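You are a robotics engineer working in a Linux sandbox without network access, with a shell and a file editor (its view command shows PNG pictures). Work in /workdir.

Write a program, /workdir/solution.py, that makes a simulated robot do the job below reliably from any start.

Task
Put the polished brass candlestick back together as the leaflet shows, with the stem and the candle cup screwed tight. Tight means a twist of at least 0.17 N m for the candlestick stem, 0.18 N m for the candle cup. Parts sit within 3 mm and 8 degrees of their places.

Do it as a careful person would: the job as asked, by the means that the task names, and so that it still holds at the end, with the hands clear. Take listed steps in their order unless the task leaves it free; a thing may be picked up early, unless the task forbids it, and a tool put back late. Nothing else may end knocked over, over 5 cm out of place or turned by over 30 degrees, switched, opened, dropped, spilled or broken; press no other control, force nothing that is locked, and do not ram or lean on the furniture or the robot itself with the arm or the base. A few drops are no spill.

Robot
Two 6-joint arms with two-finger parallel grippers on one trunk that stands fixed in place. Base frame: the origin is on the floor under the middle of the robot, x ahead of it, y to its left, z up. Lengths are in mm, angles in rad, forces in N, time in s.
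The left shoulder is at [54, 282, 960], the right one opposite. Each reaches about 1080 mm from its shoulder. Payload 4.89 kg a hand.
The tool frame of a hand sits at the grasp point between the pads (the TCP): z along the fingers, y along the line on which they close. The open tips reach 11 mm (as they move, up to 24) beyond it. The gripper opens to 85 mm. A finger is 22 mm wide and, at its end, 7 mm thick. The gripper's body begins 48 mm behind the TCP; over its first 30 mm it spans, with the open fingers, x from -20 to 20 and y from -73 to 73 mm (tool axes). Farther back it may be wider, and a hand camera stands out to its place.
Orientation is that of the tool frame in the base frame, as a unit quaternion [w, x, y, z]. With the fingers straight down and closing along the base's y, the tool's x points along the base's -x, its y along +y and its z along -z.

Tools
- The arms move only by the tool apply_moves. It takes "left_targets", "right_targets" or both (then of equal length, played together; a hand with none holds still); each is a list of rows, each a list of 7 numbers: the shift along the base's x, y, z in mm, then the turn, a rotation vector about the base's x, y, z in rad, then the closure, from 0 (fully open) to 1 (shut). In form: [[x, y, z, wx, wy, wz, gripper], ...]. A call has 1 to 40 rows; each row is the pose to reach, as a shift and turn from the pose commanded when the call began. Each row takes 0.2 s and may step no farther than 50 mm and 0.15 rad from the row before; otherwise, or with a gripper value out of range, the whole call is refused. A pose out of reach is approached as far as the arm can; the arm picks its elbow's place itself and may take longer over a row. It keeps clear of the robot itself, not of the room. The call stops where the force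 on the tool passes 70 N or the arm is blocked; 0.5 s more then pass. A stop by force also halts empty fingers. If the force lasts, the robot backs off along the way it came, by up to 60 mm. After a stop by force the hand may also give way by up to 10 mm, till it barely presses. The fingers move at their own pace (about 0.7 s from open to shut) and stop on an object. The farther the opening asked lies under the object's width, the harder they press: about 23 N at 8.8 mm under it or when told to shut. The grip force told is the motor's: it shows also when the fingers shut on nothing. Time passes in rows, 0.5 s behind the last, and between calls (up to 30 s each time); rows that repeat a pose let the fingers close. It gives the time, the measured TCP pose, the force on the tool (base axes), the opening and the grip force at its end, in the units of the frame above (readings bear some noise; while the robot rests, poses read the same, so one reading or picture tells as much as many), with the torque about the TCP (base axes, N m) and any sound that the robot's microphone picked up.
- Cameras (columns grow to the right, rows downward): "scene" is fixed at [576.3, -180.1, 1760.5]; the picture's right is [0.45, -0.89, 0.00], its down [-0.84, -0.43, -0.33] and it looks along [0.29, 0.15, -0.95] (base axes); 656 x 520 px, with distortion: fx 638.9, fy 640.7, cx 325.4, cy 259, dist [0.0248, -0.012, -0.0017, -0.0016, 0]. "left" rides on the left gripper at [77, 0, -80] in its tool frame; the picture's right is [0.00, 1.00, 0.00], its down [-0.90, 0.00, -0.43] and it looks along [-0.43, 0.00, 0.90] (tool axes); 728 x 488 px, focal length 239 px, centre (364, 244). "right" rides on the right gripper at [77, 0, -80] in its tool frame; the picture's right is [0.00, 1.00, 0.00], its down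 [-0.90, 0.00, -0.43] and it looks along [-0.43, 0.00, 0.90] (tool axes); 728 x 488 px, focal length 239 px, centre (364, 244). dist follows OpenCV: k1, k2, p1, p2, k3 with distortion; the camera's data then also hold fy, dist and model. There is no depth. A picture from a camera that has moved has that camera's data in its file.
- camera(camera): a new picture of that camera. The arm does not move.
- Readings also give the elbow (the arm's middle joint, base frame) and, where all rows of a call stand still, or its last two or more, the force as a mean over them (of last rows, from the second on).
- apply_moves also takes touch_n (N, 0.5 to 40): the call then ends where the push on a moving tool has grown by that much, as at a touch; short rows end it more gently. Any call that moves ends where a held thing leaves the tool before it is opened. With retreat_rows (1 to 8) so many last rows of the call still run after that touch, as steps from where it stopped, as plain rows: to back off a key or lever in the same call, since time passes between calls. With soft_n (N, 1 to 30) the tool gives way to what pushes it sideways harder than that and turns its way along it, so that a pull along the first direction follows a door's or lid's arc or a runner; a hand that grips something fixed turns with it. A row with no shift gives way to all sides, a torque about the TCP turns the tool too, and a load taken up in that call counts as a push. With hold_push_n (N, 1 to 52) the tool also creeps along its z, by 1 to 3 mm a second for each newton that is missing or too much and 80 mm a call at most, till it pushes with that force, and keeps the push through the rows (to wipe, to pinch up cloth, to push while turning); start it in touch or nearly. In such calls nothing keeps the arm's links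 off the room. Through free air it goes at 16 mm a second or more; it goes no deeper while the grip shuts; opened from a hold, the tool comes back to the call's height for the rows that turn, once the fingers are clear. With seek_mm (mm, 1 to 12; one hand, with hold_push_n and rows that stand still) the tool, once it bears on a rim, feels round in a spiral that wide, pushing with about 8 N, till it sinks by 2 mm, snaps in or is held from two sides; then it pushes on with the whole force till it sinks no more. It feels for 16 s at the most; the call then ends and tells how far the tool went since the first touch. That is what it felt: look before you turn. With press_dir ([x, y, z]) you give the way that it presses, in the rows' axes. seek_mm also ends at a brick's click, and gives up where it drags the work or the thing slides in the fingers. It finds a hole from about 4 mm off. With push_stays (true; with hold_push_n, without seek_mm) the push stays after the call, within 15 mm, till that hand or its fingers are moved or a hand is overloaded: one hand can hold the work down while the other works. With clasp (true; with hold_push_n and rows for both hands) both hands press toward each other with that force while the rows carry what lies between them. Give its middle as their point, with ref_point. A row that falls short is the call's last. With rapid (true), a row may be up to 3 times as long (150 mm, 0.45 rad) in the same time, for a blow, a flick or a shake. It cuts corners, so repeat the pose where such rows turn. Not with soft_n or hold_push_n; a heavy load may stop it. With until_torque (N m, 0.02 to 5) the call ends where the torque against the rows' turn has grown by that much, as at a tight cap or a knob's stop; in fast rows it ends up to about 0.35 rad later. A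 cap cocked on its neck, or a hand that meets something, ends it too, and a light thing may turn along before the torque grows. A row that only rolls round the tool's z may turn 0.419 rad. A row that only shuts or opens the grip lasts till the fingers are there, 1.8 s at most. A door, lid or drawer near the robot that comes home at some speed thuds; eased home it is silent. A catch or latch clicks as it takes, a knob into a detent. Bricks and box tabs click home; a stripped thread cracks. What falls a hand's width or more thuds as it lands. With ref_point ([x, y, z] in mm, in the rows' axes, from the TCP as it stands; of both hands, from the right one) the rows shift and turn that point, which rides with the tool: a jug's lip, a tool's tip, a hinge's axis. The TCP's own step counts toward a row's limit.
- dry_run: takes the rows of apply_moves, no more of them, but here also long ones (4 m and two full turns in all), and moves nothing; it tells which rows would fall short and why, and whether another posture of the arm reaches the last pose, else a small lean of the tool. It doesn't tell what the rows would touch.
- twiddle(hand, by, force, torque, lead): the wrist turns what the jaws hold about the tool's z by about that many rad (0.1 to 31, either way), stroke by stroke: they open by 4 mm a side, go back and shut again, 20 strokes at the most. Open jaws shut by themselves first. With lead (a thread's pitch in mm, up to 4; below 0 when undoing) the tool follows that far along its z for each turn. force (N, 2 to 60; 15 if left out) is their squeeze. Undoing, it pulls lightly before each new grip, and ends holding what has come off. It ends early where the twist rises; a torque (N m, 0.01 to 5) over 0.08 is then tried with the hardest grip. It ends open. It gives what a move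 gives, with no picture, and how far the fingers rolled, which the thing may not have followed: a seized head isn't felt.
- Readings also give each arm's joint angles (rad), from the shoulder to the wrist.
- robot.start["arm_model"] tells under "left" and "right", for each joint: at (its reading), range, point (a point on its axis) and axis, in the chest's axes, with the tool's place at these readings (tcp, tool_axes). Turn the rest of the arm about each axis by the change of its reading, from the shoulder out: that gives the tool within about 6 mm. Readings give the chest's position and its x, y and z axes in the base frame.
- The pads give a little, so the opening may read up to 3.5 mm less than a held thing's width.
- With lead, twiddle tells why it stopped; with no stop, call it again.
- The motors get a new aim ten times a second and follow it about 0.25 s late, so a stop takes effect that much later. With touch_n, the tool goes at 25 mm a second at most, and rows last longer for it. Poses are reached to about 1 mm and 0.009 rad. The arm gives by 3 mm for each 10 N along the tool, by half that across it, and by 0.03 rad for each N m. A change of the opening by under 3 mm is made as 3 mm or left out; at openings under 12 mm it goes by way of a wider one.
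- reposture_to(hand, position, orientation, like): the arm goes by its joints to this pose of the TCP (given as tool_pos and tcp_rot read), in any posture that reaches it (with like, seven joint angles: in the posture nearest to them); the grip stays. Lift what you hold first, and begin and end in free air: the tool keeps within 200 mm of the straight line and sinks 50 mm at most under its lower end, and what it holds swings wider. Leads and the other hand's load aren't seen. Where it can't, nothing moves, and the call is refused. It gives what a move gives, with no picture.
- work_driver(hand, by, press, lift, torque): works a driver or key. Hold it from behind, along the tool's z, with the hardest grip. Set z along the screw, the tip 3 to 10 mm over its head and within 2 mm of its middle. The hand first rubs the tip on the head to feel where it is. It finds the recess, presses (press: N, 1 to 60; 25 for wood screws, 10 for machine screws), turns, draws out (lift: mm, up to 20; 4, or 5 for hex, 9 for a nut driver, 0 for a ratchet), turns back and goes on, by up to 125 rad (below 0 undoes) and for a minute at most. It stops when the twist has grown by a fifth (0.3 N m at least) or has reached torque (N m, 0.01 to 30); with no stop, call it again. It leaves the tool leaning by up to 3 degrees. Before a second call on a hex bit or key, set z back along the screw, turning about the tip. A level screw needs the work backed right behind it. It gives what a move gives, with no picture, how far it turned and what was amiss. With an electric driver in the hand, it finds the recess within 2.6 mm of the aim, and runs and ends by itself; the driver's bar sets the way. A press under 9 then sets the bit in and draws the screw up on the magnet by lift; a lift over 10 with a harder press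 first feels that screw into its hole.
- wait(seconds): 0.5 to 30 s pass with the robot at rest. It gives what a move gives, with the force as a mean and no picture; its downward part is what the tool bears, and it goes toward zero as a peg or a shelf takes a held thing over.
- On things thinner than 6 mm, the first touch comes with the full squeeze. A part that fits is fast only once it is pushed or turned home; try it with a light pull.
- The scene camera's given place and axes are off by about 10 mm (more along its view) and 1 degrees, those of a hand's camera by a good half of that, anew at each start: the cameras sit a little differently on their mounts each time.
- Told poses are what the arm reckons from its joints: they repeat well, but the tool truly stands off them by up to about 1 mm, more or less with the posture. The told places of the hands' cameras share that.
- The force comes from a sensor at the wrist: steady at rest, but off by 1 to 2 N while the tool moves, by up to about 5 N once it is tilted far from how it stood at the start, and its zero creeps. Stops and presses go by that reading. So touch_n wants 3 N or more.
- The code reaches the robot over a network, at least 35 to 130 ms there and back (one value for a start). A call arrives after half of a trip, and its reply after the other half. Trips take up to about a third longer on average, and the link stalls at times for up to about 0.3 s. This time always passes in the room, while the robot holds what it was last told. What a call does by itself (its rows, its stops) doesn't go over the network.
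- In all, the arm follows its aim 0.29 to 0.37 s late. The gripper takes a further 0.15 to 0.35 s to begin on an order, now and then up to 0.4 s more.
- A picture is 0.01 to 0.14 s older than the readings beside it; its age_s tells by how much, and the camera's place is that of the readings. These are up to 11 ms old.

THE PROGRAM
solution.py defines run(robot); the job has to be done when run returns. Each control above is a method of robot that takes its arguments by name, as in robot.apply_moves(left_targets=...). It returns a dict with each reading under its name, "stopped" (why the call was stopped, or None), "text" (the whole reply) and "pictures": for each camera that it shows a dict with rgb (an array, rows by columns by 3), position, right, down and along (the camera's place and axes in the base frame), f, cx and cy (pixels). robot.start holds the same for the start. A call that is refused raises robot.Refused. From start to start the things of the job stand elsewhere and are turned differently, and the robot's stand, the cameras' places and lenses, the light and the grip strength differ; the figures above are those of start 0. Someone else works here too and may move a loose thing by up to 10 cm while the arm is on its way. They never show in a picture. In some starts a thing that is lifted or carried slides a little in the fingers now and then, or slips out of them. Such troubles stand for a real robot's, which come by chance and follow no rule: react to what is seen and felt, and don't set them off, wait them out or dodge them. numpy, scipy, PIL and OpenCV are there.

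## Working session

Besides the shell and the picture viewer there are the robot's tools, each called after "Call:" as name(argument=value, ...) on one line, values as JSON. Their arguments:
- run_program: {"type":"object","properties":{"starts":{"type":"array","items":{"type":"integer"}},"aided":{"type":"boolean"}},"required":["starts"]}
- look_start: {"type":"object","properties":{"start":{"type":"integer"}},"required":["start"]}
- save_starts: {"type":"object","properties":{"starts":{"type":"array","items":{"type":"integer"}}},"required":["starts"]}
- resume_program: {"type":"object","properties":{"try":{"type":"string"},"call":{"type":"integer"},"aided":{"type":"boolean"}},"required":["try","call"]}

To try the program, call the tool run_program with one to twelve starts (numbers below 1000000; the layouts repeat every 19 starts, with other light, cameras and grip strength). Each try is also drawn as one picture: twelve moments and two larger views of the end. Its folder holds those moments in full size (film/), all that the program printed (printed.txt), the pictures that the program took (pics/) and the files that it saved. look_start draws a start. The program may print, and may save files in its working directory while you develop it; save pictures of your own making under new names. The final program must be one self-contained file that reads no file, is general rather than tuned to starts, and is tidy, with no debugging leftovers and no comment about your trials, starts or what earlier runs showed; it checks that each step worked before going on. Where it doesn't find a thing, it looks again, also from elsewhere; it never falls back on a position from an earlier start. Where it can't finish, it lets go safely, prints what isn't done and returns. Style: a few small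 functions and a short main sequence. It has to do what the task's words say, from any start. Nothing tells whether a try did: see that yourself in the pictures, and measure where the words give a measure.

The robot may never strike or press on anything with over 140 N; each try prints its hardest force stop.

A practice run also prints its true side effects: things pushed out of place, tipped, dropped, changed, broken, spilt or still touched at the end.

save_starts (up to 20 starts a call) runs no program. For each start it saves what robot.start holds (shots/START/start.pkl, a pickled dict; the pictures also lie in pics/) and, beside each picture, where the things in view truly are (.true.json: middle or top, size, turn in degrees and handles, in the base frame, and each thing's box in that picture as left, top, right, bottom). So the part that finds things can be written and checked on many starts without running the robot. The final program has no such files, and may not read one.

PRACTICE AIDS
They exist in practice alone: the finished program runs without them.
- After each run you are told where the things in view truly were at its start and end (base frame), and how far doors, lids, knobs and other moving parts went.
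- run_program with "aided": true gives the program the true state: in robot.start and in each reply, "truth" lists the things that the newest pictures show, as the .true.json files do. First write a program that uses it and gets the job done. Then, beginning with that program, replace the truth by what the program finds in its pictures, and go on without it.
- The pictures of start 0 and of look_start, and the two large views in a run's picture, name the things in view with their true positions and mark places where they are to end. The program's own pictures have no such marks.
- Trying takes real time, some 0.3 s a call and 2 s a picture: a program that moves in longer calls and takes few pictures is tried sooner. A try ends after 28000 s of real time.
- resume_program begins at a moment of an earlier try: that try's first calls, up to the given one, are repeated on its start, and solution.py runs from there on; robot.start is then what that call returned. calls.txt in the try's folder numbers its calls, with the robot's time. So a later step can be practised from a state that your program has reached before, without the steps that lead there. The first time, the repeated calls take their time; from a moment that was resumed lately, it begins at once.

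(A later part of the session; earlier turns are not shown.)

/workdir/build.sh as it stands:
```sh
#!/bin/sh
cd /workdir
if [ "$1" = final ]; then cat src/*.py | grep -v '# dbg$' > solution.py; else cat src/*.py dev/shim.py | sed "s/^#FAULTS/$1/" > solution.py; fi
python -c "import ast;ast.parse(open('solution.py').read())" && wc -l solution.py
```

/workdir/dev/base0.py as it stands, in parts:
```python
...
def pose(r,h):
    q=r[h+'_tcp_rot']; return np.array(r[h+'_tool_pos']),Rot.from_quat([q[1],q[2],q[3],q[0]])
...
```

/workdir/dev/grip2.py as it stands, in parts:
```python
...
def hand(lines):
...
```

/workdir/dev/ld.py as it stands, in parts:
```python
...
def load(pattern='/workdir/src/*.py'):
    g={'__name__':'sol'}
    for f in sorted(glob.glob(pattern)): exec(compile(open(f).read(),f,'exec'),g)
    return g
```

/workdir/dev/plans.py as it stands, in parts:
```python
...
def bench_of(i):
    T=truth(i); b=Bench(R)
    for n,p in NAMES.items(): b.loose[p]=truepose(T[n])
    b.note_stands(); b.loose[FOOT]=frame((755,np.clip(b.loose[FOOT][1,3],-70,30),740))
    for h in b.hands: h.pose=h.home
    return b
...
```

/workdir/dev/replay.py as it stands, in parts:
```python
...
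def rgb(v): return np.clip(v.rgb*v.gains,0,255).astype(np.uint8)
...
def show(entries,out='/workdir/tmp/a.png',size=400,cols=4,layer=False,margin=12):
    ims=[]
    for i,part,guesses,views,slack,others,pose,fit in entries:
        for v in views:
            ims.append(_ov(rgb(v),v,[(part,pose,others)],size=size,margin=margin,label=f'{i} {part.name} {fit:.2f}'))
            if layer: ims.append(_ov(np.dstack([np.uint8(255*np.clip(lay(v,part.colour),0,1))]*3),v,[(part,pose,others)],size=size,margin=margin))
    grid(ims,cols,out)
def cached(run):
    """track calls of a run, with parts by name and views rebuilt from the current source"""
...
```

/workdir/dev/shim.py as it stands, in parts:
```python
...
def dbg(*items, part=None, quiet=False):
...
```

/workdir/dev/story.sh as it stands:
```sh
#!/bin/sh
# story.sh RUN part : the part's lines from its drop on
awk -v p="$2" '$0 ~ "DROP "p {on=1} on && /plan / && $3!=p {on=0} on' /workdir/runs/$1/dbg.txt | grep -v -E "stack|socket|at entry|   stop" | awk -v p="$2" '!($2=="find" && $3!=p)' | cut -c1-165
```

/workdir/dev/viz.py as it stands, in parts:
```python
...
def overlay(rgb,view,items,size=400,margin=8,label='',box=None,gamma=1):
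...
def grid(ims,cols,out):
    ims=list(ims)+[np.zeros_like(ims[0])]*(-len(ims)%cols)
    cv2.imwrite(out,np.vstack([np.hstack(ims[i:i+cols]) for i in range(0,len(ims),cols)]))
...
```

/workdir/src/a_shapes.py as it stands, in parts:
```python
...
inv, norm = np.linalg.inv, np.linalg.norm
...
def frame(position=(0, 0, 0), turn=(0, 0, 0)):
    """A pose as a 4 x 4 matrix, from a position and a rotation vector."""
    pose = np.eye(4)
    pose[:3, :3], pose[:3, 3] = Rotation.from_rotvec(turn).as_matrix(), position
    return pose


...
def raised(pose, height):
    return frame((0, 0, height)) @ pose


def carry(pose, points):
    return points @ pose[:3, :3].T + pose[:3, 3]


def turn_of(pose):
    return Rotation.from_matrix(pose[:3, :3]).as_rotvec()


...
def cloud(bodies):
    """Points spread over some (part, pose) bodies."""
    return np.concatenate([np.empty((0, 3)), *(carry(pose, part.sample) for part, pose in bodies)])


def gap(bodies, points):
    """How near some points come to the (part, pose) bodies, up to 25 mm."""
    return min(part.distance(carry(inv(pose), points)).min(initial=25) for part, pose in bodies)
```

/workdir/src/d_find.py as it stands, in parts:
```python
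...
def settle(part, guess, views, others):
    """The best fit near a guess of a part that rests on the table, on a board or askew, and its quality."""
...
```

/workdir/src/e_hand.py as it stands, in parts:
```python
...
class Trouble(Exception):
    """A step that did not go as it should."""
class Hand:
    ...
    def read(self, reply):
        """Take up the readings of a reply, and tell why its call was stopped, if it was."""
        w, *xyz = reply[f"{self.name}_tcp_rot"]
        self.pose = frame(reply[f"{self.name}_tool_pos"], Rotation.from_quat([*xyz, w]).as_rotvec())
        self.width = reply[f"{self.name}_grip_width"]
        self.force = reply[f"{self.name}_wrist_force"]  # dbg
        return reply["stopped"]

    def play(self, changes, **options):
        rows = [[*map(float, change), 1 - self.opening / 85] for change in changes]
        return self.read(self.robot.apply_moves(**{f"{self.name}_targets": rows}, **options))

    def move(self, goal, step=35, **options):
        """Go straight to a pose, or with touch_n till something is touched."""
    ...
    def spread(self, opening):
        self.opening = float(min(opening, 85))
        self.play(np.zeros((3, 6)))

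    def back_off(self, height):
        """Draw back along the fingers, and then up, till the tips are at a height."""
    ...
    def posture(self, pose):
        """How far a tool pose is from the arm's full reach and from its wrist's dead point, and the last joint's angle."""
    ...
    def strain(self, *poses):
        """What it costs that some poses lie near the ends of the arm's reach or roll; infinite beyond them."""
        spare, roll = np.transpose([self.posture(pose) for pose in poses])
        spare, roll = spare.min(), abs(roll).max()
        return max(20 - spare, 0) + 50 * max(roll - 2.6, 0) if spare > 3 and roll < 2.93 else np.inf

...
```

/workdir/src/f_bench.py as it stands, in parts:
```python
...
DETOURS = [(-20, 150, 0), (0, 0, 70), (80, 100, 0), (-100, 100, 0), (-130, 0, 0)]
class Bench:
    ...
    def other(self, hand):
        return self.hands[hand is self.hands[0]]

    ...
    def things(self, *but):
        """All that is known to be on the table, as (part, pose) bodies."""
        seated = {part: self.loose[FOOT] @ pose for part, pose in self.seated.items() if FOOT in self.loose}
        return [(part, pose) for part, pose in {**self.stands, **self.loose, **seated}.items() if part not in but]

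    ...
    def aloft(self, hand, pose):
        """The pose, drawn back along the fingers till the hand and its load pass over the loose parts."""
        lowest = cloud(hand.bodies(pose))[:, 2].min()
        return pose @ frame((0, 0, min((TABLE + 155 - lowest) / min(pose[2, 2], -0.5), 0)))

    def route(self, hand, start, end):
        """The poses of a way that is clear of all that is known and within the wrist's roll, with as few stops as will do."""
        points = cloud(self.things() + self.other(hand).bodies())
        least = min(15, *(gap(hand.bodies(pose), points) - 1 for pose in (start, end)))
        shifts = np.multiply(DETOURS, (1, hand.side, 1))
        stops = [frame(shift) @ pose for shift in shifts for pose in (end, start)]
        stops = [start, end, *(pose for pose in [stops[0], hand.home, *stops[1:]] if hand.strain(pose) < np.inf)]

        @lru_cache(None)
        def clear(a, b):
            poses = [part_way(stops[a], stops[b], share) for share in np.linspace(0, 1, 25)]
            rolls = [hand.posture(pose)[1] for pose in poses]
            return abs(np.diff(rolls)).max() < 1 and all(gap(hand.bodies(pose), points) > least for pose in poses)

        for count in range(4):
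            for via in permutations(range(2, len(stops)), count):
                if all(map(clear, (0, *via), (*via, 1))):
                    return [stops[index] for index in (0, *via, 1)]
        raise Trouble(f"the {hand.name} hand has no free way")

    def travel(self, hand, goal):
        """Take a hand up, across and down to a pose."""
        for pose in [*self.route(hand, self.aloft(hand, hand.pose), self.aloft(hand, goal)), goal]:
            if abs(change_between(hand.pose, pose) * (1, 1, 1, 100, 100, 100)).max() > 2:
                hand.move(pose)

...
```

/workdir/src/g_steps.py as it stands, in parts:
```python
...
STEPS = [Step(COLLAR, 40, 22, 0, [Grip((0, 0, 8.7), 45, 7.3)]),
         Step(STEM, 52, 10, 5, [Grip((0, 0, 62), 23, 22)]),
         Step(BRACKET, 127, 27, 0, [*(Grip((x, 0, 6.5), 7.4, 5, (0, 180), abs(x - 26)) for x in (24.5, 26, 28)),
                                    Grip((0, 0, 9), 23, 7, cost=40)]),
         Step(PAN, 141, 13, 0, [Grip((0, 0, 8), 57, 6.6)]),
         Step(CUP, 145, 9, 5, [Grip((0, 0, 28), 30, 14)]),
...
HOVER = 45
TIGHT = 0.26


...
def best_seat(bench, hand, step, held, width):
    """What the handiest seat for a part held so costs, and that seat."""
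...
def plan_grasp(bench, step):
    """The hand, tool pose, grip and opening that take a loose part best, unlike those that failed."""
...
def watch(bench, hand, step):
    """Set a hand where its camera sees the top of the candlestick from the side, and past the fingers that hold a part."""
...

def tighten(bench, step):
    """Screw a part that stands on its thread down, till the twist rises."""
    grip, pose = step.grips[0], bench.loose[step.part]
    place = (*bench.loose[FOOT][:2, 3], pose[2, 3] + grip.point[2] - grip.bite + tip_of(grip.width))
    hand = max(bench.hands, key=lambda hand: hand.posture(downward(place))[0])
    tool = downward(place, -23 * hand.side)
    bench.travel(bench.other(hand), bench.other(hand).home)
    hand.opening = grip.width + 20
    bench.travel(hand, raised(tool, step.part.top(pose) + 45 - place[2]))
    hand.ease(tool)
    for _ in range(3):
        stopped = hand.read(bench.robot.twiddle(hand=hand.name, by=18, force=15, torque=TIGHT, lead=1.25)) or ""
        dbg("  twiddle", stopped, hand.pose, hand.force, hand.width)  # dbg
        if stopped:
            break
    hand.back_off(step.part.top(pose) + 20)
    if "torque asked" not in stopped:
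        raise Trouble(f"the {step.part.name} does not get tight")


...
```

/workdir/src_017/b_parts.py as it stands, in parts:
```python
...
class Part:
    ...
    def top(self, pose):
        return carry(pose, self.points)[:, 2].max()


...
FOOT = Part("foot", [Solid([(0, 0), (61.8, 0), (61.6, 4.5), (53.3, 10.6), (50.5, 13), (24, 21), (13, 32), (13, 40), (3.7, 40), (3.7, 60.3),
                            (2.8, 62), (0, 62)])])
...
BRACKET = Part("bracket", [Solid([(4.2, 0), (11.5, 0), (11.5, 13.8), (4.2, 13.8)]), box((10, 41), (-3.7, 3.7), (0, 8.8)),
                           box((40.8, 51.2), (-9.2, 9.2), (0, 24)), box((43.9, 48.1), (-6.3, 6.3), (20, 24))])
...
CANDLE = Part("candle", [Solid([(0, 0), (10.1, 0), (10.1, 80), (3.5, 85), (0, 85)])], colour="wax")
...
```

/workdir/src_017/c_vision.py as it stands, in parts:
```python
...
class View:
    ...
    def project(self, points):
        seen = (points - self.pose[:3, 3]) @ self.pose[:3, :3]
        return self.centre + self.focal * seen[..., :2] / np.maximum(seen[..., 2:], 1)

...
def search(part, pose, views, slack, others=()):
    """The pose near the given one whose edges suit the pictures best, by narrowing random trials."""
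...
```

```bash
cd /workdir; python - <<'E'
import re
for s in (0,4,12,3):
    L=[l for l in open(f'runs/023_start{s}/dbg.txt') if 'PROBE' in l]
    for p in ('stem','cup'):
        R=[re.search(r'PROBE \w+ (\S+) tool yaw (\S+) Mz (\S+) (\S+) \[(.*)\] grip (\S+)',l).groups() for l in L if 'PROBE '+p in l]
        if not R: continue
        Y=[eval(r[4]) for r in R]; w=lambda x:int((x+180)%360-180)
        print(s,p,'grip',R[1][5])
        print('  Mz  ',' '.join('%3d'%round(100*float(r[2])) for r in R))
        print('  foot',' '.join('%3d'%w(y[0]-Y[0][0]) for y in Y))
        print('  stem',' '.join('%3d'%w(y[1]-y[0]-Y[0][1]+Y[0][0]) for y in Y))
        if p=='cup': print('  cup ',' '.join('%3d'%w(y[2]-y[1]-Y[0][2]+Y[0][1]) for y in Y))
E
```

```text
0 stem grip 23.30
  Mz     1   5  12  21  30  28  26  24  17  19  13  12   4  14  25   3 -21 -25 -30 -25 -20 -19 -15 -12  -9  -5 -21 -14
  foot   0   0   0   0   0   0   0   0   0   0   0   0   0   0   0   0   0   0   0   0   0   0   0   0   0   0   0   0
  stem   0   0   0   0   0  -1  -1  -1  -1  -1  -1  -1  -1  -1  -1  -1  -1  -1  -1   0   0   0   0   0   0   0   0   4
4 stem grip 21.70
  Mz     1  15   7  17  27  34  29  27  22  20  19  16  14   8  19   0 -23 -32 -29 -28 -25 -21 -22 -16 -14 -15 -31  -7
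  foot   0   0   0   0   0   0   0   0   0   0   0   0   0   0   0   0   0   0   0   0   0   0   0   0   0   0   0   0
  stem   0   0   0   0   0   0   0  -1  -1  -1  -1  -1  -1  -1  -1  -1   0   0   0   1   1   1   1   1   1   1   2   6
4 cup grip 21.40
  Mz     0   5  14  25  28  13  25  20  20  20  15  12  10   4  14  -1 -24 -31 -25 -26 -22 -19 -21 -18 -12 -11  -9 -20
  foot   0   0   0   0  -1  -1  -1  -1  -1  -1  -1  -1  -1  -1  -1  -1  -1  -1  -1  -1  -1  -1  -1  -1  -1  -1  -1  -1
  stem   0   0   0   0   1   0   0   0  -1  -1  -1  -1  -1  -1  -1  -1  -1   0   0   1   1   2   2   2   3   3   3   3
  cup    0   0   0  -1  -2  -1  -2  -2  -2  -2  -2  -3  -3  -3  -3  -3  -2  -2  -1  -1   0   0   0   1   0   1   1   2
12 stem grip 42.70
  Mz     3  44  39  33  31  24  20  15  29  42  47  42  35  35  31   0 -25 -35 -47 -45 -31 -38 -39 -17  -1  -1  -1  -2
  foot   0  -1  -1  -1  -1  -1  -1  -1  -1  -1  -2  -4  -7  -9 -11 -11 -11 -11 -11 -10  -8  -7  -6  -6  -6  -6  -6  -6
  stem   0  -1  -1  -1  -1  -1  -1  -1  -1  -2  -2  -2  -2  -2  -3  -3  -3  -3  -2  -2  -1  -1   1   5  10  15  19  24
12 cup grip 43.70
  Mz    -1  22  29  36  43  44  48  54  34  49  57  46  42  39  35   0 -27 -21 -20 -13 -13 -10 -22 -47 -21 -13 -21 -24
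  foot   0   0   0  -1  -1  -1  -1  -1  -3  -5  -5  -5  -5  -5  -5  -5  -5  -5  -5  -5  -5  -5  -5  -5  -5  -1   2   6
  stem   0  -1  -2  -3  -5  -7  -8  -9  -9  -9 -10 -11 -11 -12 -12 -12 -12 -12 -11 -11 -11 -11 -11 -10  -7  -7  -6  -5
  cup    0   0  -1  -1  -1  -2  -3  -3  -4  -5  -5  -6  -6  -6  -7  -7  -6  -6  -6  -6  -6  -5  -5  -5  -4  -3  -3  -3
3 stem grip 38.50
  Mz    -2  23  17  13  13  26  40  50  39  34  44  46  48  38  32  -2 -18 -13 -15 -21 -36 -44 -37 -18  -7  -5  -5  -5
  foot   0   0   0   0   0   0   0   0  -3  -5  -7 -10 -12 -13 -13 -13 -13 -13 -13 -13 -13 -13 -13 -13 -13 -13 -13 -13
  stem   0   0   0   0   0   0   0  -1  -1  -1  -2  -1  -2  -2  -2  -2  -2  -2  -2  -2  -1  -1   1   6  11  15  20  24
3 cup grip 38.20
  Mz     0  41  38  34  24  22  19  12   8   9  27  37  45  44  43  -1 -11  -5 -13 -24 -34 -40 -41 -34 -20 -17 -11 -10
  foot   0   0   0   0   0   0   0   0   0   0   0   0   0   0   0   0   0   0   0   0   0   0   0   0   0   0   0   0
  stem   0  -1  -1  -1  -2  -2  -2  -2  -2  -2  -2  -2  -3  -3  -4  -4  -4  -4  -4  -3  -3  -2  -2  -1  -1  -1  -1  -1
  cup    0   0  -1  -2  -2  -2  -3  -3  -3  -3  -3  -4  -4  -5  -5  -5  -5  -5  -5  -5  -4  -4  -2   1   6  11  15  20
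```

```bash
cd /workdir; grep -v -E "PROBE|stack| find (foot|screen|stem|pan|candle|cup|collar)" runs/023_start0/dbg.txt | cut -c1-170 | awk '$1<60 || $1>195' | head -70
```

```text
 22  find bracket [0.72 0.35 0.38 0.36 0.33] <855.4 -314.7 747.3 y175 t0.0> 0.72 ERR[0.6 -0.1 -0.7] t0 y176
 22 foot goal [803 -89.1] [764 -56]
 22 plan foot right 6.70 7.40 31.40 <803.5 -89.1 808.2 y30 t0.0>
 24  look foot <802.3 -89.5 740.0 y0 t0.0> 0.60 0.60 ERR[-0.7 -0.5 -0.0] t0 y211
 26  look foot <802.4 -89.7 740.6 y0 t0.0> 0.63 0.63 ERR[-0.6 -0.7 0.6] t0 y211
 29  width 0.00 [-0.2, -0.2, 0.7]
 29 TROUBLE the fingers did not close on the foot
 53  find bracket [0.72 0.4 0.31 0.35 0.33] <855.4 -314.7 747.2 y175 t0.0> 0.72 ERR[0.6 -0.1 -0.8] t0 y176
 53 foot goal [883 -79.8] [776 -36]
 53 plan foot right 15.98 7.40 31.40 <882.1 -79.1 808.2 y-30 t5.0>
 55  look foot <882.6 -80.0 739.8 y0 t0.0> 0.63 0.63 ERR[-0.4 0.0 -0.2] t0 y211
 57  look foot <882.6 -79.9 740.0 y0 t0.0> 0.63 0.62 ERR[-0.4 0.1 -0.0] t0 y211
253   twiddle the twist at the wrist rose to the torque asked for <782.4 -32.9 861.8 y14 t0.2> [1.3, 0.5, 0.3] 35.30
259   seen stem <782.6 -33.5 791.4 y-0 t0.5> 0.66 [0.26 -0.29 0.35 0.1 -0.45 -0] ERR[0.2 -0.6 -0.6] t0 y1
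259 plan bracket right 37.34 7.40 31.40 <829.5 -312.6 773.7 y-5 t0.0>
262  look bracket <855.1 -314.7 746.9 y175 t0.4> 0.63 0.63 ERR[0.4 -0.1 -1.0] t0 y176
264  look bracket <855.3 -314.6 747.3 y176 t0.2> 0.69 0.71 ERR[0.5 -0.1 -0.7] t0 y176
267  at grip [0.4 -0.07 -0.11 0.09 0.11 -0.07] [1.1, 0.3, 0.3]
268  width 7.90 [0.5, 0.7, 0.6]
269 TROUBLE the right hand has no free way
291 TROUBLE the right hand has no free way
297    stop right stopped in row 26 (right hand): the force on the tool changed by as much as was asked; the [830 -312 774] [0.9, 0.3, 0.2]
297   rest [0.69 0.04 -0.09 -0.34 0.01 -0] [0.9, 0.3, 0.2]
306   seen bracket <781.8 -32.8 865.9 y2 t0.8> 0.22 [-0.41 0.17 -0.21 -0.32 0.75 -1.99] ERR[-34.2 281.0 117.7] t0 y176
328  find bracket [0.73 0.4 0.31 0.37 0.26] <856.1 -314.5 747.1 y176 t0.0> 0.72 ERR[0.3 0.0 -0.9] t0 y176
328  find bracket [0.52 0.24 0.34 0.28 0.25] <856.0 -321.2 755.2 y-3 t78.4> 0.50 ERR[0.6 4.6 -5.7] t0 y176
328  find bracket [0.48 0.3 0.28 0.25 0.23] <811.7 -317.3 757.8 y172 t81.8> 0.46 ERR[-3.0 4.5 -5.1] t0 y176
328  find bracket [0.51 0.37 0.26 0.26 0.26] <812.7 -310.1 764.1 y174 t0.0> 0.52 ERR[-3.6 0.8 -7.9] t0 y176
328 plan bracket right 37.27 7.40 31.40 <830.2 -312.5 773.7 y-4 t0.0>
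330  look bracket <855.9 -314.6 746.8 y175 t0.5> 0.65 0.65 ERR[0.2 0.0 -1.0] t0 y176
332  look bracket <856.1 -314.5 747.0 y175 t0.3> 0.70 0.72 ERR[0.3 0.0 -1.0] t0 y176
335  at grip [0.27 0.24 0.71 -0.14 0.37 -0.38] [1.1, 0.6, 0.0]
336  width 7.90 [0.6, 0.4, 0.3]
337 TROUBLE the right hand has no free way
341    stop right stopped in row 6 (right hand): the held thing left the tool; the commanded pose is now the [829 -314 921] [1.1, 0.5, -0.5]
341 TROUBLE the right hand stopped in row 6 (right hand): the held thing left the tool; the commanded pose is now the measured one
351   seen bracket <782.3 -33.1 864.6 y2 t0.7> 0.22 [-0.15 -0.27 -1.44 0.01 -0.68 -2.33] ERR[-31.0 280.5 116.8] t0 y181
373  find bracket [0.72 0.35 0.36 0.39 0.25] <853.0 -312.6 747.3 y-179 t0.0> 0.72 ERR[0.2 0.1 -0.7] t0 y181
373  find bracket [0.51 0.25 0.32 0.28 0.26] <853.7 -318.8 755.0 y4 t81.7> 0.50 ERR[0.0 4.8 -4.9] t0 y181
373  find bracket [0.48 0.3 0.31 0.29 0.23] <809.5 -319.5 758.1 y177 t82.3> 0.46 ERR[-3.3 4.5 -5.1] t0 y181
373  find bracket [0.5 0.38 0.25 0.26 0.38] <809.7 -312.4 763.9 y179 t0.0> 0.49 ERR[-3.4 0.1 -8.1] t0 y181
373 plan bracket right 36.87 7.40 31.40 <827.0 -313.0 773.9 y1 t0.0>
375  look bracket <852.7 -312.6 747.3 y-179 t0.1> 0.66 0.66 ERR[-0.1 -0.0 -0.7] t0 y181
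377  look bracket <853.0 -312.5 747.4 y-179 t0.1> 0.71 0.73 ERR[0.2 0.0 -0.6] t0 y181
380  at grip [-0.2 -0.18 -0.19 0.08 -0.19 0.1] [0.4, 0.3, 0.4]
381  width 7.90 [1.1, 0.1, 0.3]
382 TROUBLE the right hand has no free way
404 TROUBLE the right hand has no free way
410    stop right stopped in row 25 (right hand): the force on the tool changed by as much as was asked; the [827 -313 777] [0.5, 0.5, -1.1]
410   rest [-0.1 0.26 3.2 0.23 0 0.11] [0.5, 0.5, -1.1]
419   seen bracket <782.4 -33.2 862.7 y4 t1.0> 0.25 [-0.16 -0.15 -3.24 0.06 1.02 0.47] ERR[-30.6 280.3 114.3] t0 y181
441  find bracket [0.73 0.31 0.36 0.42 0.25] <853.0 -312.0 747.2 y-179 t0.0> 0.73 ERR[0.2 -0.4 -0.8] t0 y181
441  find bracket [0.5 0.23 0.31 0.28 0.27] <854.0 -317.6 750.3 y-179 t66.9> 0.50 ERR[1.1 5.2 -5.0] t0 y181
441  find bracket [0.47 0.3 0.32 0.25 0.23] <812.4 -317.6 751.2 y-1 t90.0> 0.46 ERR[-0.5 6.1 -8.8] t0 y181
441  find bracket [0.5 0.36 0.26 0.23 0.26] <810.0 -311.6 764.0 y179 t0.0> 0.49 ERR[-3.2 -0.1 -8.0] t0 y181
441 plan bracket right 36.88 7.40 31.40 <827.1 -312.6 773.8 y1 t0.0>
443  look bracket <852.6 -312.2 746.9 y-179 t0.4> 0.65 0.65 ERR[-0.2 -0.6 -1.0] t0 y181
445  look bracket <852.9 -312.2 747.1 y-179 t0.3> 0.71 0.73 ERR[0.1 -0.6 -0.9] t0 y181
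448  at grip [0.65 -0.31 -0.11 0.02 0.14 -0.05] [1.3, 0.1, 0.3]
449  width 7.90 [0.8, -0.2, 0.4]
450 TROUBLE the right hand has no free way
456    stop right stopped in row 25 (right hand): the force on the tool changed by as much as was asked; the [827 -313 774] [1.4, 0.4, 0.2]
456   rest [-0.05 -0.1 -0.05 -0 0.11 -0] [1.4, 0.4, 0.2]
```

```bash
cd /workdir; cp -r src src_023; python - <<'E'
import re
def sub(f,a,b):
    s=open(f).read(); assert s.count(a)==1,(f,a,s.count(a)); open(f,'w').write(s.replace(a,b))
sub('src/e_hand.py','''        self.width = reply[f"{self.name}_grip_width"]
''','''        self.width, self.twist = reply[f"{self.name}_grip_width"], reply[f"{self.name}_moment"][2]
''')
sub('src/f_bench.py','''        shifts = np.multiply(DETOURS, (1, hand.side, 1))
        stops = [frame(shift) @ pose for shift in shifts for pose in (end, start)]
        stops = [start, end, *(pose for pose in [stops[0], hand.home, *stops[1:]] if hand.strain(pose) < np.inf)]
''','''        aside = [frame(shift) @ pose for shift in np.multiply(DETOURS, (1, hand.side, 1)) for pose in (end, start)]
        unrolled = [pose @ frame(turn=(0, 0, hand.posture(pose)[1] / 2)) for pose in (end, start)]
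        stops = [start, end, *(pose for pose in [aside[0], hand.home, *aside[1:], *unrolled] if hand.strain(pose) < np.inf)]
''')
sub('src/g_steps.py','''TIGHT = 0.26
''','''TIGHT, AMPLE = 0.23, 0.28  # the least twist that is accepted for a thread, and the twist that is aimed at, in N m
''')
sub('src/g_steps.py','''def tighten(bench, step):
    """Screw a part that stands on its thread down, till the twist rises."""
''','''def wring(hand):
    """Grip a part that is screwed down, turn it on slowly till the twist is ample, and tell the greatest twist it bore."""
    slack, greatest = hand.twist, 0
    hand.spread(0)
    for _ in range(30):
        hand.play([(0, 0, 0, 0, 0, -0.01 * row) for row in (1, 2, 3)])
        greatest = max(greatest, hand.twist - slack)
        if greatest > AMPLE:
            break
    dbg("  wrung", _, slack, greatest, hand.width)  # dbg
    hand.spread(hand.width + 14)
    return greatest


def tighten(bench, step):
    """Screw a part that stands on its thread down, and then tight."""
''')
sub('src/g_steps.py','''force=15, torque=TIGHT, lead=1.25)) or ""''','''force=15, torque=TIGHT, lead=1.25))''')
sub('src/g_steps.py','''    hand.back_off(step.part.top(pose) + 20)
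    if "torque asked" not in stopped:
        raise Trouble(f"the {step.part.name} does not get tight")
''','''    hand.move(frame(hand.pose[:3, 3], turn_of(tool)))
    twist = wring(hand)
    hand.back_off(step.part.top(pose) + 20)
    if twist < TIGHT:
        raise Trouble(f"the {step.part.name} bore a twist of only {twist:.2f} N m")
''')
E
grep -l -i crack runs/*/printed.txt; python - <<'E'
import pickle,glob,re,collections
c=collections.Counter()
for f in glob.glob('/workdir/runs/*/log.pkl'):
    for n,k,r in pickle.load(open(f,'rb')):
        for l in r.get('text','').split('\n'):
            if re.search('sound|heard|crack|thud|click',l): c[n,l[:80]]+=1
print(c)
E
cat dev/plans.py | head -50
```

```text
import sys,time; sys.path.insert(0,'/workdir/dev')
import ld,numpy as np,pickle
G=ld.load(); globals().update({k:v for k,v in G.items() if k!='__name__'}); G['dbg']=lambda *a,**k: LAST.__setitem__(0,a)
LAST=[0]
from tr import truth
NAMES={'candlestick foot':FOOT,'lotus collar':COLLAR,'candlestick stem':STEM,'screen bracket':BRACKET,'drip pan':PAN,'candle cup':CUP,'altar candle':CANDLE,'butterfly screen':SCREEN}
class R:
    start=pickle.load(open('/workdir/shots/0/start.pkl','rb'))
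def truepose(t):
    p=NAMES[t['name']]; y=np.radians(t['yaw']+90)
    if p is BRACKET: return frame(t['centre'],(0,0,y))@frame((-19.85,0,-12))
    if p is SCREEN: return frame(t['centre'],(0,0,y))@frame(turn=(0,-np.radians(t['tilt']),0))@frame((0,0,-56.5))
    return frame((*t['centre'][:2],max(t['foot_top_z'][0],740)))
def bench_of(i):
    T=truth(i); b=Bench(R)
    for n,p in NAMES.items(): b.loose[p]=truepose(T[n])
    b.note_stands(); b.loose[FOOT]=frame((755,np.clip(b.loose[FOOT][1,3],-70,30),740))
    for h in b.hands: h.pose=h.home
    return b
if __name__=='__main__':
  want=sys.argv[1].split(',')
  for i in map(int,sys.argv[2:]) if sys.argv[2:] else range(19):
    try: b=bench_of(i)
    except KeyError as e: print(i,'no truth',e); continue
    for st in STEPS:
        if st.part.name in want:
            P=b.loose[st.part]; t0=time.time()
            try:
                h,tool,grip,op=plan_grasp(b,st)
                print(i,st.part.name,P[:2,3].round(),'yaw %.0f'%np.degrees(np.arctan2(P[1,0],P[0,0])),h.name,'cost %.0f'%LAST[0][3],grip.point,'open',op,'toolyaw %.0f lean %.0f'%(np.degrees(np.arctan2(-tool[0,1],tool[1,1])),np.degrees(np.arcsin(tool[2,0]))),'%.1fs'%(time.time()-t0))
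            except Trouble as e: print(i,st.part.name,P[:2,3].round(),e)
        del b.loose[st.part]; b.seated[st.part]=frame((0,0,st.height))Traceback (most recent call last):
  File "<stdin>", line 4, in <module>
ValueError: too many values to unpack (expected 3)
```

```bash
cd /workdir; sed -i 's|hand.posture(pose)\[1\] / 2)) for pose|hand.posture(pose)[1])) for pose|' src/f_bench.py; ./build.sh; python - <<'E'
import pickle,glob,re,collections
c=collections.Counter()
for f in glob.glob('/workdir/runs/01[4-9]*/log.pkl')+glob.glob('/workdir/runs/02*/log.pkl'):
    for n,k,r in pickle.load(open(f,'rb')):
        for l in r.get('text','').split('\n'):
            if re.search('sound|heard|crack|thud|click',l): c[n,l[:80]]+=1
print(c)
E
cat dev/ld.py; nproc
cat > dev/routes.py <<'E'
"""all bracket yaws x layouts: does plan -> seat -> route -> watch -> home work?"""
from plans import *
from multiprocessing import Pool
def job(a):
    i,yaw=a
    try: b=bench_of(i)
    except KeyError: return a,'notruth'
    rng=np.random.default_rng(i*1000+yaw)
    b.loose[FOOT]=frame((rng.uniform(720,785),np.clip(b.loose[FOOT][1,3]+rng.uniform(-20,20),-110,30),740))
    for st in STEPS[:2]: del b.loose[st.part]; b.seated[st.part]=frame((0,0,st.height))
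    st=STEPS[2]; P=b.loose[BRACKET]; mid=carry(P,BRACKET.middle)
    P=b.loose[BRACKET]=frame((*mid[:2],P[2,3]),(0,0,np.radians(yaw)))@frame((-19.85,0,0))
    if gap([(BRACKET,P)],cloud(b.things(BRACKET)))<4: return a,'overlap'
    for h in b.hands: h.move=lambda goal,h=h,**k: setattr(h,'pose',goal)
    try:
        h,tool,grip,op=plan_grasp(b,st)
    except Trouble as e: return a,'nogrip'
    try:
        b.travel(h,b.aloft(h,tool@frame((0,0,-55))))
        h.pose=raised(tool,30); h.part=BRACKET; h.held=inv(tool)@b.loose.pop(BRACKET); h.width=grip.width
        seat=best_seat(b,h,st,h.held,h.width)[1]
        b.travel(h,raised(seat,st.depth+HOVER)@inv(h.held))
        watch(b,b.other(h),st)
        h.part=None; b.loose[BRACKET]=seat; h.pose=raised(h.pose,-15); h.width=21
        for k in sorted(b.hands,key=lambda k:norm(k.pose[:2,3]-seat[:2,3])): watch(b,k,st); k.width=85
        for k in b.hands: b.travel(k,k.home)
    except Trouble as e: return a,str(e)
    return a,'ok'
if __name__=='__main__':
    import collections
    jobs=[(i,y) for i in range(19) for y in [*range(i%3*10,360,30),172+i]]
    with Pool(4) as p: res=p.map(job,jobs)
    print(collections.Counter(r for _,r in res)); print([x for x in res if x[1] not in('ok','overlap','notruth')])
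E
cd dev; time OMP_NUM_THREADS=1 python routes.py
```

```text
1226 solution.py
Counter({('apply_moves', 'heard: thud'): 9})
import glob,sys
def load(pattern='/workdir/src/*.py'):
    g={'__name__':'sol'}
    for f in sorted(glob.glob(pattern)): exec(compile(open(f).read(),f,'exec'),g)
    return g
2
Counter({'ok': 234, 'overlap': 13})
[]
real	0m44.253s
user	1m26.368s
sys	0m0.351s
```

```bash
cd /workdir/dev; sed -i "s|def load(pattern='/workdir/src/\*.py'):|import os\ndef load(pattern=os.environ.get('SRC','/workdir/src')+'/*.py'):|" ld.py; SRC=/workdir/src_023 OMP_NUM_THREADS=1 python routes.py; sh story.sh 021_start2 candle | head -40; sh story.sh 021_start4 collar | head -24
```

```text
Counter({'ok': 198, 'the right hand has no free way': 35, 'overlap': 13, 'the left hand has no free way': 1})
[((0, 150), 'the right hand has no free way'), ((0, 180), 'the right hand has no free way'), ((0, 172), 'the right hand has no free way'), ((1, 130), 'the right hand has no free way'), ((1, 160), 'the right hand has no free way'), ((1, 173), 'the right hand has no free way'), ((2, 170), 'the right hand has no free way'), ((2, 174), 'the right hand has no free way'), ((3, 180), 'the right hand has no free way'), ((3, 175), 'the right hand has no free way'), ((4, 130), 'the right hand has no free way'), ((4, 160), 'the right hand has no free way'), ((4, 176), 'the right hand has no free way'), ((5, 170), 'the right hand has no free way'), ((5, 177), 'the right hand has no free way'), ((6, 150), 'the right hand has no free way'), ((6, 180), 'the right hand has no free way'), ((6, 178), 'the right hand has no free way'), ((7, 130), 'the right hand has no free way'), ((7, 160), 'the right hand has no free way'), ((8, 170), 'the right hand has no free way'), ((8, 180), 'the right hand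 has no free way'), ((9, 180), 'the left hand has no free way'), ((9, 181), 'the right hand has no free way'), ((10, 160), 'the right hand has no free way'), ((10, 182), 'the right hand has no free way'), ((11, 170), 'the right hand has no free way'), ((11, 183), 'the right hand has no free way'), ((13, 160), 'the right hand has no free way'), ((14, 170), 'the right hand has no free way'), ((15, 150), 'the right hand has no free way'), ((16, 160), 'the right hand has no free way'), ((17, 110), 'the right hand has no free way'), ((17, 140), 'the right hand has no free way'), ((17, 170), 'the right hand has no free way'), ((18, 150), 'the right hand has no free way')]
350 DROP candle
350 TROUBLE let fall for practice
361   seen candle <768.6 -19.6 919.7 y-0 t3.7> 0.35 [-0.14 -0.82 19.4 3.6 -0.92 -0.01] ERR[-74.0 -53.3 212.1] t90 y164
383  find candle [0.21 0.31 0.31 0.16 0.2] <1046.5 -195.6 748.1 y0 t0.0> 0.31 ERR[204.5 -226.6 40.6] t90 y164
383  find candle [0.59 0.5 0.28 0.21 0.37] <878.5 20.2 750.1 y165 t90.0> 0.59 ERR[-4.4 0.5 0.1] t90 y164
383 plan candle left 42.00 20 44 <859.2 25.6 767.0 y-15 t0.0>
386  look candle <878.4 20.5 750.6 y169 t89.4> 0.62 0.62 ERR[-4.4 1.1 0.2] t90 y164
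388  look candle <878.4 20.8 750.8 y155 t89.3> 0.65 0.63 ERR[-4.5 1.3 0.3] t90 y164
391  width 19.60 [-0.4, 0.9, -0.6]
392 meeting 14.76 [0 -0.71 -0.71] [-0 0.71 -0.7]
396  look candle <601.0 2.0 1031.4 y-90 t43.8> 0.46 0.46 ERR[0.2 -3.4 3.1] t135 y245
398  look candle <600.9 2.3 1031.6 y-90 t44.0> 0.47 0.43 ERR[0.1 -3.2 3.2] t135 y245
401  width 20.00 [2.2, -1.0, -1.5]
408   load candle <767.0 -19.0 964.7 y-90 t2.6> 0.68 [-1.87 -0.64 -0.53 -1.06 2.4 -0.15] ERR[-0.4 -0.1 3.2] t179 y236
411   load candle <766.5 -21.1 934.7 y-90 t1.1> 0.57 [-1.25 -1.49 0.12 -0.44 0.98 -0.22] ERR[0.2 -1.6 3.2] t178 y236
413   rest [0.31 -0.14 17.1 -0.09 -0.13 0.1] [-0.7, -0.7, 1.1]
414   sought [0.44 -0.13 2.58 1.48 -2.42 0.13] [1.2, -0.3, 1.0]
417   load candle <768.4 -18.6 945.0 y-90 t2.6> 0.61 [0.25 0.91 0.27 0.49 0.73 0.15] ERR[0.2 -1.1 3.5] t177 y237
420   load candle <768.5 -19.0 936.7 y-90 t2.2> 0.63 [0.26 -0.52 1.62 2.01 -0.89 -0.21] ERR[0.1 -2.6 5.2] t179 y237
422   rest [0.47 -0.01 4.14 -0.07 -0.27 -0.17] [1.1, -0.2, 1.2]
425   load candle <768.1 -19.1 945.3 y-91 t0.4> 0.64 [-0.41 0.2 0.44 0.5 0.33 -0.34] ERR[0.1 -2.4 5.8] t178 y237
428   load candle <768.4 -19.8 934.7 y-89 t0.3> 0.63 [0.32 -0.02 -0.88 -0.09 -0.29 0.52] ERR[0.4 -2.5 4.2] t177 y238
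430   rest [-0.15 0.11 4.05 0.31 -0.13 0] [1.4, -0.4, -0.1]
433   load candle <768.1 -19.2 945.5 y-91 t0.5> 0.65 [-0.22 -0.06 0.4 0.13 0.29 -0.58] ERR[0.3 -2.6 5.0] t178 y237
436   load candle <768.0 -18.9 934.7 y-90 t0.2> 0.63 [-0.13 -0.07 0.21 -0.08 0.06 -0.09] ERR[-0.0 -2.7 5.2] t177 y238
438   rest [0.19 -0.31 4.64 -0.18 -0.04 -0.21] [1.2, -1.2, 2.0]
439 TROUBLE the candle does not go on
447   rest [0.11 -0.62 5.58 -0.14 -0.02 -0.02] [0.9, -0.2, 0.5]
457   seen candle <768.8 -19.9 919.3 y-0 t3.4> 0.34 [-0.17 -0.65 18.9 3.1 -1.31 -0.01] ERR[-71.2 -54.2 178.8] t180 y208
479  find candle [0.38 0.19 0.32 0.19 0.2] <838.9 31.0 744.7 y0 t0.4> 0.35 ERR[0.0 -1.3 4.2] t180 y208
479  find candle [0.28 0.38 0.21 0.24 0.35] <1034.8 -146.4 758.0 y99 t90.0> 0.38 ERR[189.4 -136.4 -25.0] t180 y208
499  find candle [0.38 0.2 0.3 0.37 0.24] <838.1 32.8 748.0 y0 t0.0> 0.36 ERR[-0.9 0.8 7.5] t180 y208
499  find candle [0.3 0.27 0.24 0.38 0.21] <1020.8 -65.3 758.0 y-79 t90.0> 0.38 ERR[189.8 -139.0 -25.0] t180 y208
499 TROUBLE not found: candle
507   seen candle <768.4 -19.6 918.6 y-0 t3.8> 0.33 [-0.46 -0.81 18.5 3.51 -1.32 -0.01] ERR[-71.6 -54.2 178.0] t180 y208
529  find candle [0.39 0.2 0.32 0.18 0.21] <838.9 30.8 744.7 y0 t0.2> 0.35 ERR[-0.0 -1.4 4.2] t180 y208
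529  find candle [0.29 0.38 0.21 0.25 0.35] <1036.2 -146.1 758.0 y100 t90.0> 0.38 ERR[190.1 -136.2 -25.0] t180 y208
549  find candle [0.39 0.2 0.29 0.38 0.23] <838.3 33.1 747.9 y0 t0.0> 0.36 ERR[-0.7 1.1 7.4] t180 y208
549  find candle [0.27 0.27 0.24 0.36 0.27] <1040.4 -149.4 750.1 y98 t90.0> 0.36 ERR[195.6 -139.3 -32.9] t180 y208
549 TROUBLE not found: candle
 61 DROP collar
 61 TROUBLE let fall for practice
 66 TROUBLE the right hand stopped in row 5 (right hand): the arm was blocked; the commanded pose is now the measured one
 70 TROUBLE the right hand stopped in row 7 (right hand): the arm was blocked (forearm on something outside); the commanded pose is now the measured one
 80   seen collar <748.7 -81.0 778.9 y-0 t1.0> 0.31 [-0.25 0.37 -0.47 0.74 -0.6 -0] ERR[-205.4 -141.1 -146.1] t64 y82
102  find collar [0.67 0.22 0.46 0.26 0.18] <1027.3 109.9 740.4 y0 t0.0> 0.67 ERR[73.3 49.9 -184.6] t64 y82
102  find collar [0.21 0.5 0.3 0.18 0.17] <1055.1 -246.5 758.6 y180 t8.4> 0.46 ERR[100.3 -306.8 -178.3] t64 y82
102 plan collar left 75.17 45 69 <1025.0 111.3 766.7 y-30 t25.0>
104  look collar <1027.6 109.4 740.6 y-0 t0.6> 0.60 0.60 ERR[73.6 49.4 -184.4] t64 y82
106  look collar <1027.5 109.3 740.9 y0 t1.4> 0.56 0.50 ERR[73.3 49.3 -184.1] t64 y82
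109  at grip [-0.3 0.23 0.2 0.04 -0.01 -0.04] [0.7, -0.6, -0.6]
110  width 44.70 [0.9, -0.6, -0.4]
117   load collar <749.3 -80.6 847.9 y0 t1.6> 0.53 [1.03 0.19 0.63 1.31 0.47 0.29] ERR[-0.6 0.3 1.9] t178 y-54
120   load collar <748.8 -82.1 816.8 y0 t0.7> 0.49 [-0.17 -0.44 -0.21 -0.45 0.39 0.38] ERR[-0.1 -0.1 1.8] t179 y-55
122   rest [-0.02 -0.11 1.72 -0.19 -0 0.14] [0.7, -0.6, 0.8]
129   seen collar <749.2 -81.2 780.7 y-0 t1.0> 0.62 [0.17 0.43 1.42 0.96 -0.34 -0] ERR[0.2 0.7 0.7] t180 y-54
```

```bash
cd /workdir/dev; cat viz.py | head -30; cat > flip.py <<'E'
from replay import *
import viz
from viz import *
out=[]
for run,call,name in (('021_start2',383,'candle'),('021_start4',102,'collar'),('020_start3',None,'candle'),('020_start2',None,'candle'),('019_start1',None,'candle')):
    T=[t for t in cached('../runs/'+run) if t[1].name==name]
    calls=sorted({t[0] for t in T if len(t[3])==5})
    for c in calls:
        if call and c!=call: continue
        t=max([t for t in T if t[0]==c],key=lambda t:t[7]); _,part,_,views,_,others,pose,fit=t
        if fit<0.45: continue
        h=80 if part is CANDLE else 10
        g=pose@frame((0,0,h),(np.pi,0,0))
        p1,f1=settle(part,pose,views,others); p2,f2=settle(part,g,views,others)
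        print(run,c,name,'z %.2f'%pose[2,2],round(fit,3),round(f1,3),round(f2,3))
        if call: out+=[(c,part,0,views[:2],0,others,p1,f1),(c,part,0,views[:2],0,others,p2,f2)]
show(out)
E
python flip.py
```

```text
import sys; sys.path.insert(0,'/workdir/dev')
from ld import load
globals().update({k:v for k,v in load().items() if k!='__name__'})
import pickle
NAMES={'candlestick foot':FOOT,'lotus collar':COLLAR,'candlestick stem':STEM,'screen bracket':BRACKET,'drip pan':PAN,'candle cup':CUP,'altar candle':CANDLE,'butterfly screen':SCREEN}
def told(p):
    M=np.array([p['right'],p['down'],p['along']]).T
    u,_,vt=np.linalg.svd(M); T=np.eye(4); T[:3,:3]=u@vt; T[:3,3]=p['position']; return T
def toolpose(s,h):
    q=s[h+'_tcp_rot']; return frame(s[h+'_tool_pos'],Rotation.from_quat([q[1],q[2],q[3],q[0]]).as_rotvec())
def truepose(t):
    p=NAMES[t['name']]; y=np.radians(t['yaw']+90)
    if p is BRACKET: return frame(t['centre'],(0,0,y))@frame((-20.2,0,-12))
    if p is SCREEN: return frame(t['centre'],(0,0,y))@frame(turn=(0,-np.radians(t['tilt']),0))@frame((0,0,-56.5))
    return frame((*t['centre'][:2],t['foot_top_z'][0]))
def overlay(rgb,view,items,size=400,margin=8,label='',box=None,gamma=1):
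    es=[(Edges(p,T,view,o),T) for p,T,o in items]
    if box is None:
        uv=np.concatenate([view.project(carry(T,p.points)) for p,T,o in items])
        c=(uv.min(0)+uv.max(0))/2; h=np.ptp(uv,axis=0).max()/2+margin
    else: c,h=np.array(box[:2],float),box[2]
    s=size/(2*h)
    M=np.array([[-s,0,size/2+s*c[0]],[0,-s,size/2+s*c[1]]])
    im=cv2.warpAffine(rgb,M,(size,size),flags=cv2.INTER_CUBIC)[...,::-1].copy()
    if gamma!=1: im=(255*(im/255.)**gamma).astype(np.uint8)
    for e,T in es:
        uv=view.project(carry(T,e.points))@M[:,:2].T+M[:,2]
        for q,o in zip(uv,e.outer): cv2.circle(im,tuple(int(x) for x in np.round(q*16)),14,(255,0,0) if o else (0,0,255),-1,cv2.LINE_AA,4)
    cv2.putText(im,label,(3,12),0,.42,(0,255,0),1)
    return im
Still running in the background as job /tmp/bash_jobs.1000/9fe92dbf2938 (pid 3077).
```

```bash
J=/tmp/bash_jobs.1000/9fe92dbf2938; cat $J/rc 2>/dev/null; tail -n +31 $J/stdout; cat $J/stderr; ps aux | grep flip | head; ls -la /workdir/runs/02[01]*/tracks.pkl /workdir/runs/019*/tracks.pkl
```

```text
agent     3210  0.0  0.0   4320  2616 ?        S    05:40   0:00 grep flip
-rw-r--r-- 1 agent agent 109155684 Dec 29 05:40 /workdir/runs/020_start2/tracks.pkl
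-rw-r--r-- 1 agent agent 143406940 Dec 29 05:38 /workdir/runs/020_start3/tracks.pkl
-rw-r--r-- 1 agent agent 216309826 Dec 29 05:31 /workdir/runs/021_start2/tracks.pkl
-rw-r--r-- 1 agent agent 169627945 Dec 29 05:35 /workdir/runs/021_start4/tracks.pklls: cannot access '/workdir/runs/019*/tracks.pkl': No such file or directory
```

```bash
J=/tmp/bash_jobs.1000/9fe92dbf2938; tail -n +31 $J/stdout; cat $J/stderr; df -h /workdir | tail -1
```

```text
collar: the left hand stopped in row 18 (left hand): the arm was blocked; the commanded pose is now the measured one
pan: the left hand stopped in row 18 (left hand): the arm was blocked; the commanded pose is now the measured one
candle: let fall for practice
candle: the candle does not go on
candle: not found: candle
candle: not found: candle
candle: not found: candle
candle: not found: candle
candle: not found: candle
Stopped: the candle could not be put in its place. Not done: candle, screen
021_start2 383 candle z 0.00 0.589 0.588 0.607
foot: the foot is no longer where it was
collar: let fall for practice
collar: the right hand stopped in row 5 (right hand): the arm was blocked; the commanded pose is now the measured one
collar: the right hand stopped in row 7 (right hand): the arm was blocked (forearm on something outside); the commanded pose is now the measured one
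pan: let fall for practice
cup: the cup is no longer where it was
cup: the cup is no longer where it was
cup: no grip fits the cup where it is
cup: the right hand met something on its way down
cup: no grip fits the cup where it is
cup: the cup is no longer where it was
cup: not found: cup
Stopped: the cup could not be put in its place. Not done: cup, candle, screen
021_start4 102 collar z 1.00 0.672 0.677 0.656
stem: let fall for practice
cup: let fall for practice
cup: the cup is no longer where it was
candle: let fall for practice
screen: let fall for practice
020_start3 22 candle z 1.00 0.719 0.698 0.738
020_start3 107 candle z 1.00 0.688 0.673 0.702
020_start3 242 candle z 1.00 0.68 0.664 0.686
020_start3 268 candle z 1.00 0.66 0.646 0.667
020_start3 359 candle z -0.01 0.87 0.865 0.849
stem: let fall for practice
cup: let fall for practice
candle: let fall for practice
candle: the candle is no longer where it was
candle: the candle is no longer where it was
candle: the candle is no longer where it was
candle: the candle is no longer where it was
candle: the candle is no longer where it was
candle: the candle is no longer where it was
Stopped: the candle could not be put in its place. Not done: candle, screen
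020_start2 22 candle z 1.00 0.623 0.618 0.645
020_start2 107 candle z 1.00 0.596 0.595 0.614
020_start2 254 candle z 1.00 0.59 0.589 0.606
stem: let fall for practice
pan: the left hand stopped in row 4 (left hand): the held thing left the tool; the commanded pose is now the measured one
cup: let fall for practice
candle: let fall for practice
019_start1 22 candle z 1.00 0.667 0.664 0.704
019_start1 95 candle z 1.00 0.686 0.679 0.741
019_start1 202 candle z 1.00 0.633 0.624 0.677
019_start1 274 candle z 1.00 0.622 0.616 0.667
019_start1 355 candle z 1.00 0.68 0.669 0.714
/dev/vda        252G  3.7G   78G   5% /
```

View /workdir/tmp/a.png

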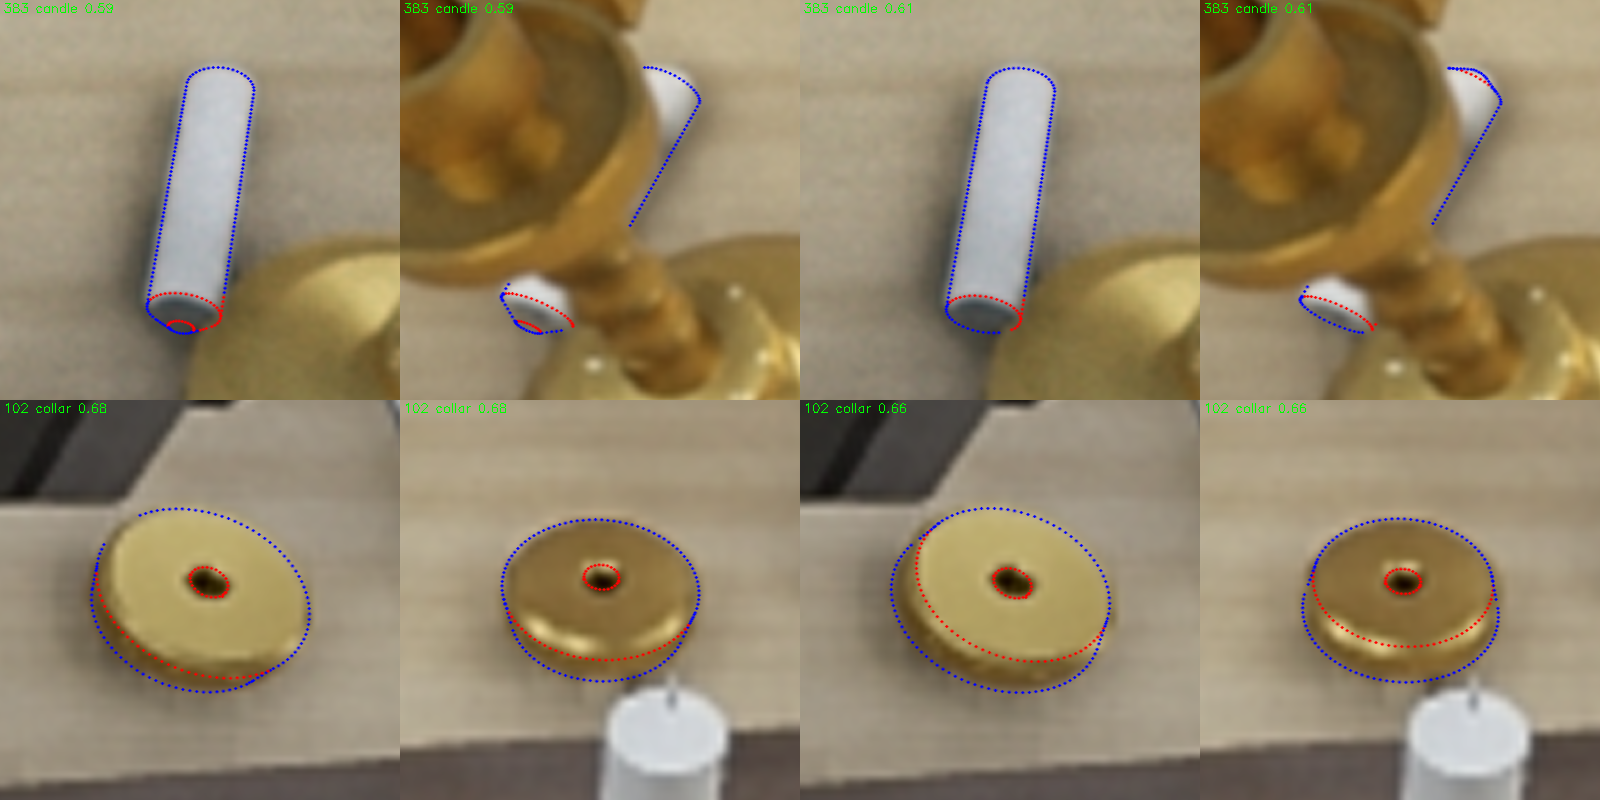

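```bash
cd /workdir/dev; cat > flip2.py <<'E'
from replay import *
from viz import *
ims=[]
for run in ('021_start2','020_start3'):
    T=[t for t in cached('../runs/'+run) if t[1].name=='candle' and len(t[3])<=2 and t[7]>0.42]
    print(run,[(t[0],round(t[7],2)) for t in T])
    for t in T[:5]+T[-1:]:
        v=t[3][-1]
        uv=v.project(carry(t[6],CANDLE.points)); c=(uv.min(0)+uv.max(0))/2
        ims.append(overlay(rgb(v),v,[],size=400,label=f'{run} {t[0]}',box=(*c,np.ptp(uv,axis=0).max()/2+12)))
grid(ims,4,'/workdir/tmp/a.png')
E
python flip2.py
```

```text
021_start2 [(340, np.float64(0.6)), (342, np.float64(0.64)), (386, np.float64(0.62)), (388, np.float64(0.65)), (396, np.float64(0.46)), (398, np.float64(0.47)), (408, np.float64(0.68)), (411, np.float64(0.57)), (417, np.float64(0.61)), (420, np.float64(0.63)), (425, np.float64(0.64)), (428, np.float64(0.63)), (433, np.float64(0.65)), (436, np.float64(0.63))]
020_start3 [(316, np.float64(0.57)), (318, np.float64(0.62)), (361, np.float64(0.97)), (363, np.float64(1.1)), (371, np.float64(0.51)), (373, np.float64(0.52)), (383, np.float64(0.71)), (386, np.float64(0.64)), (394, np.float64(0.52))]
```

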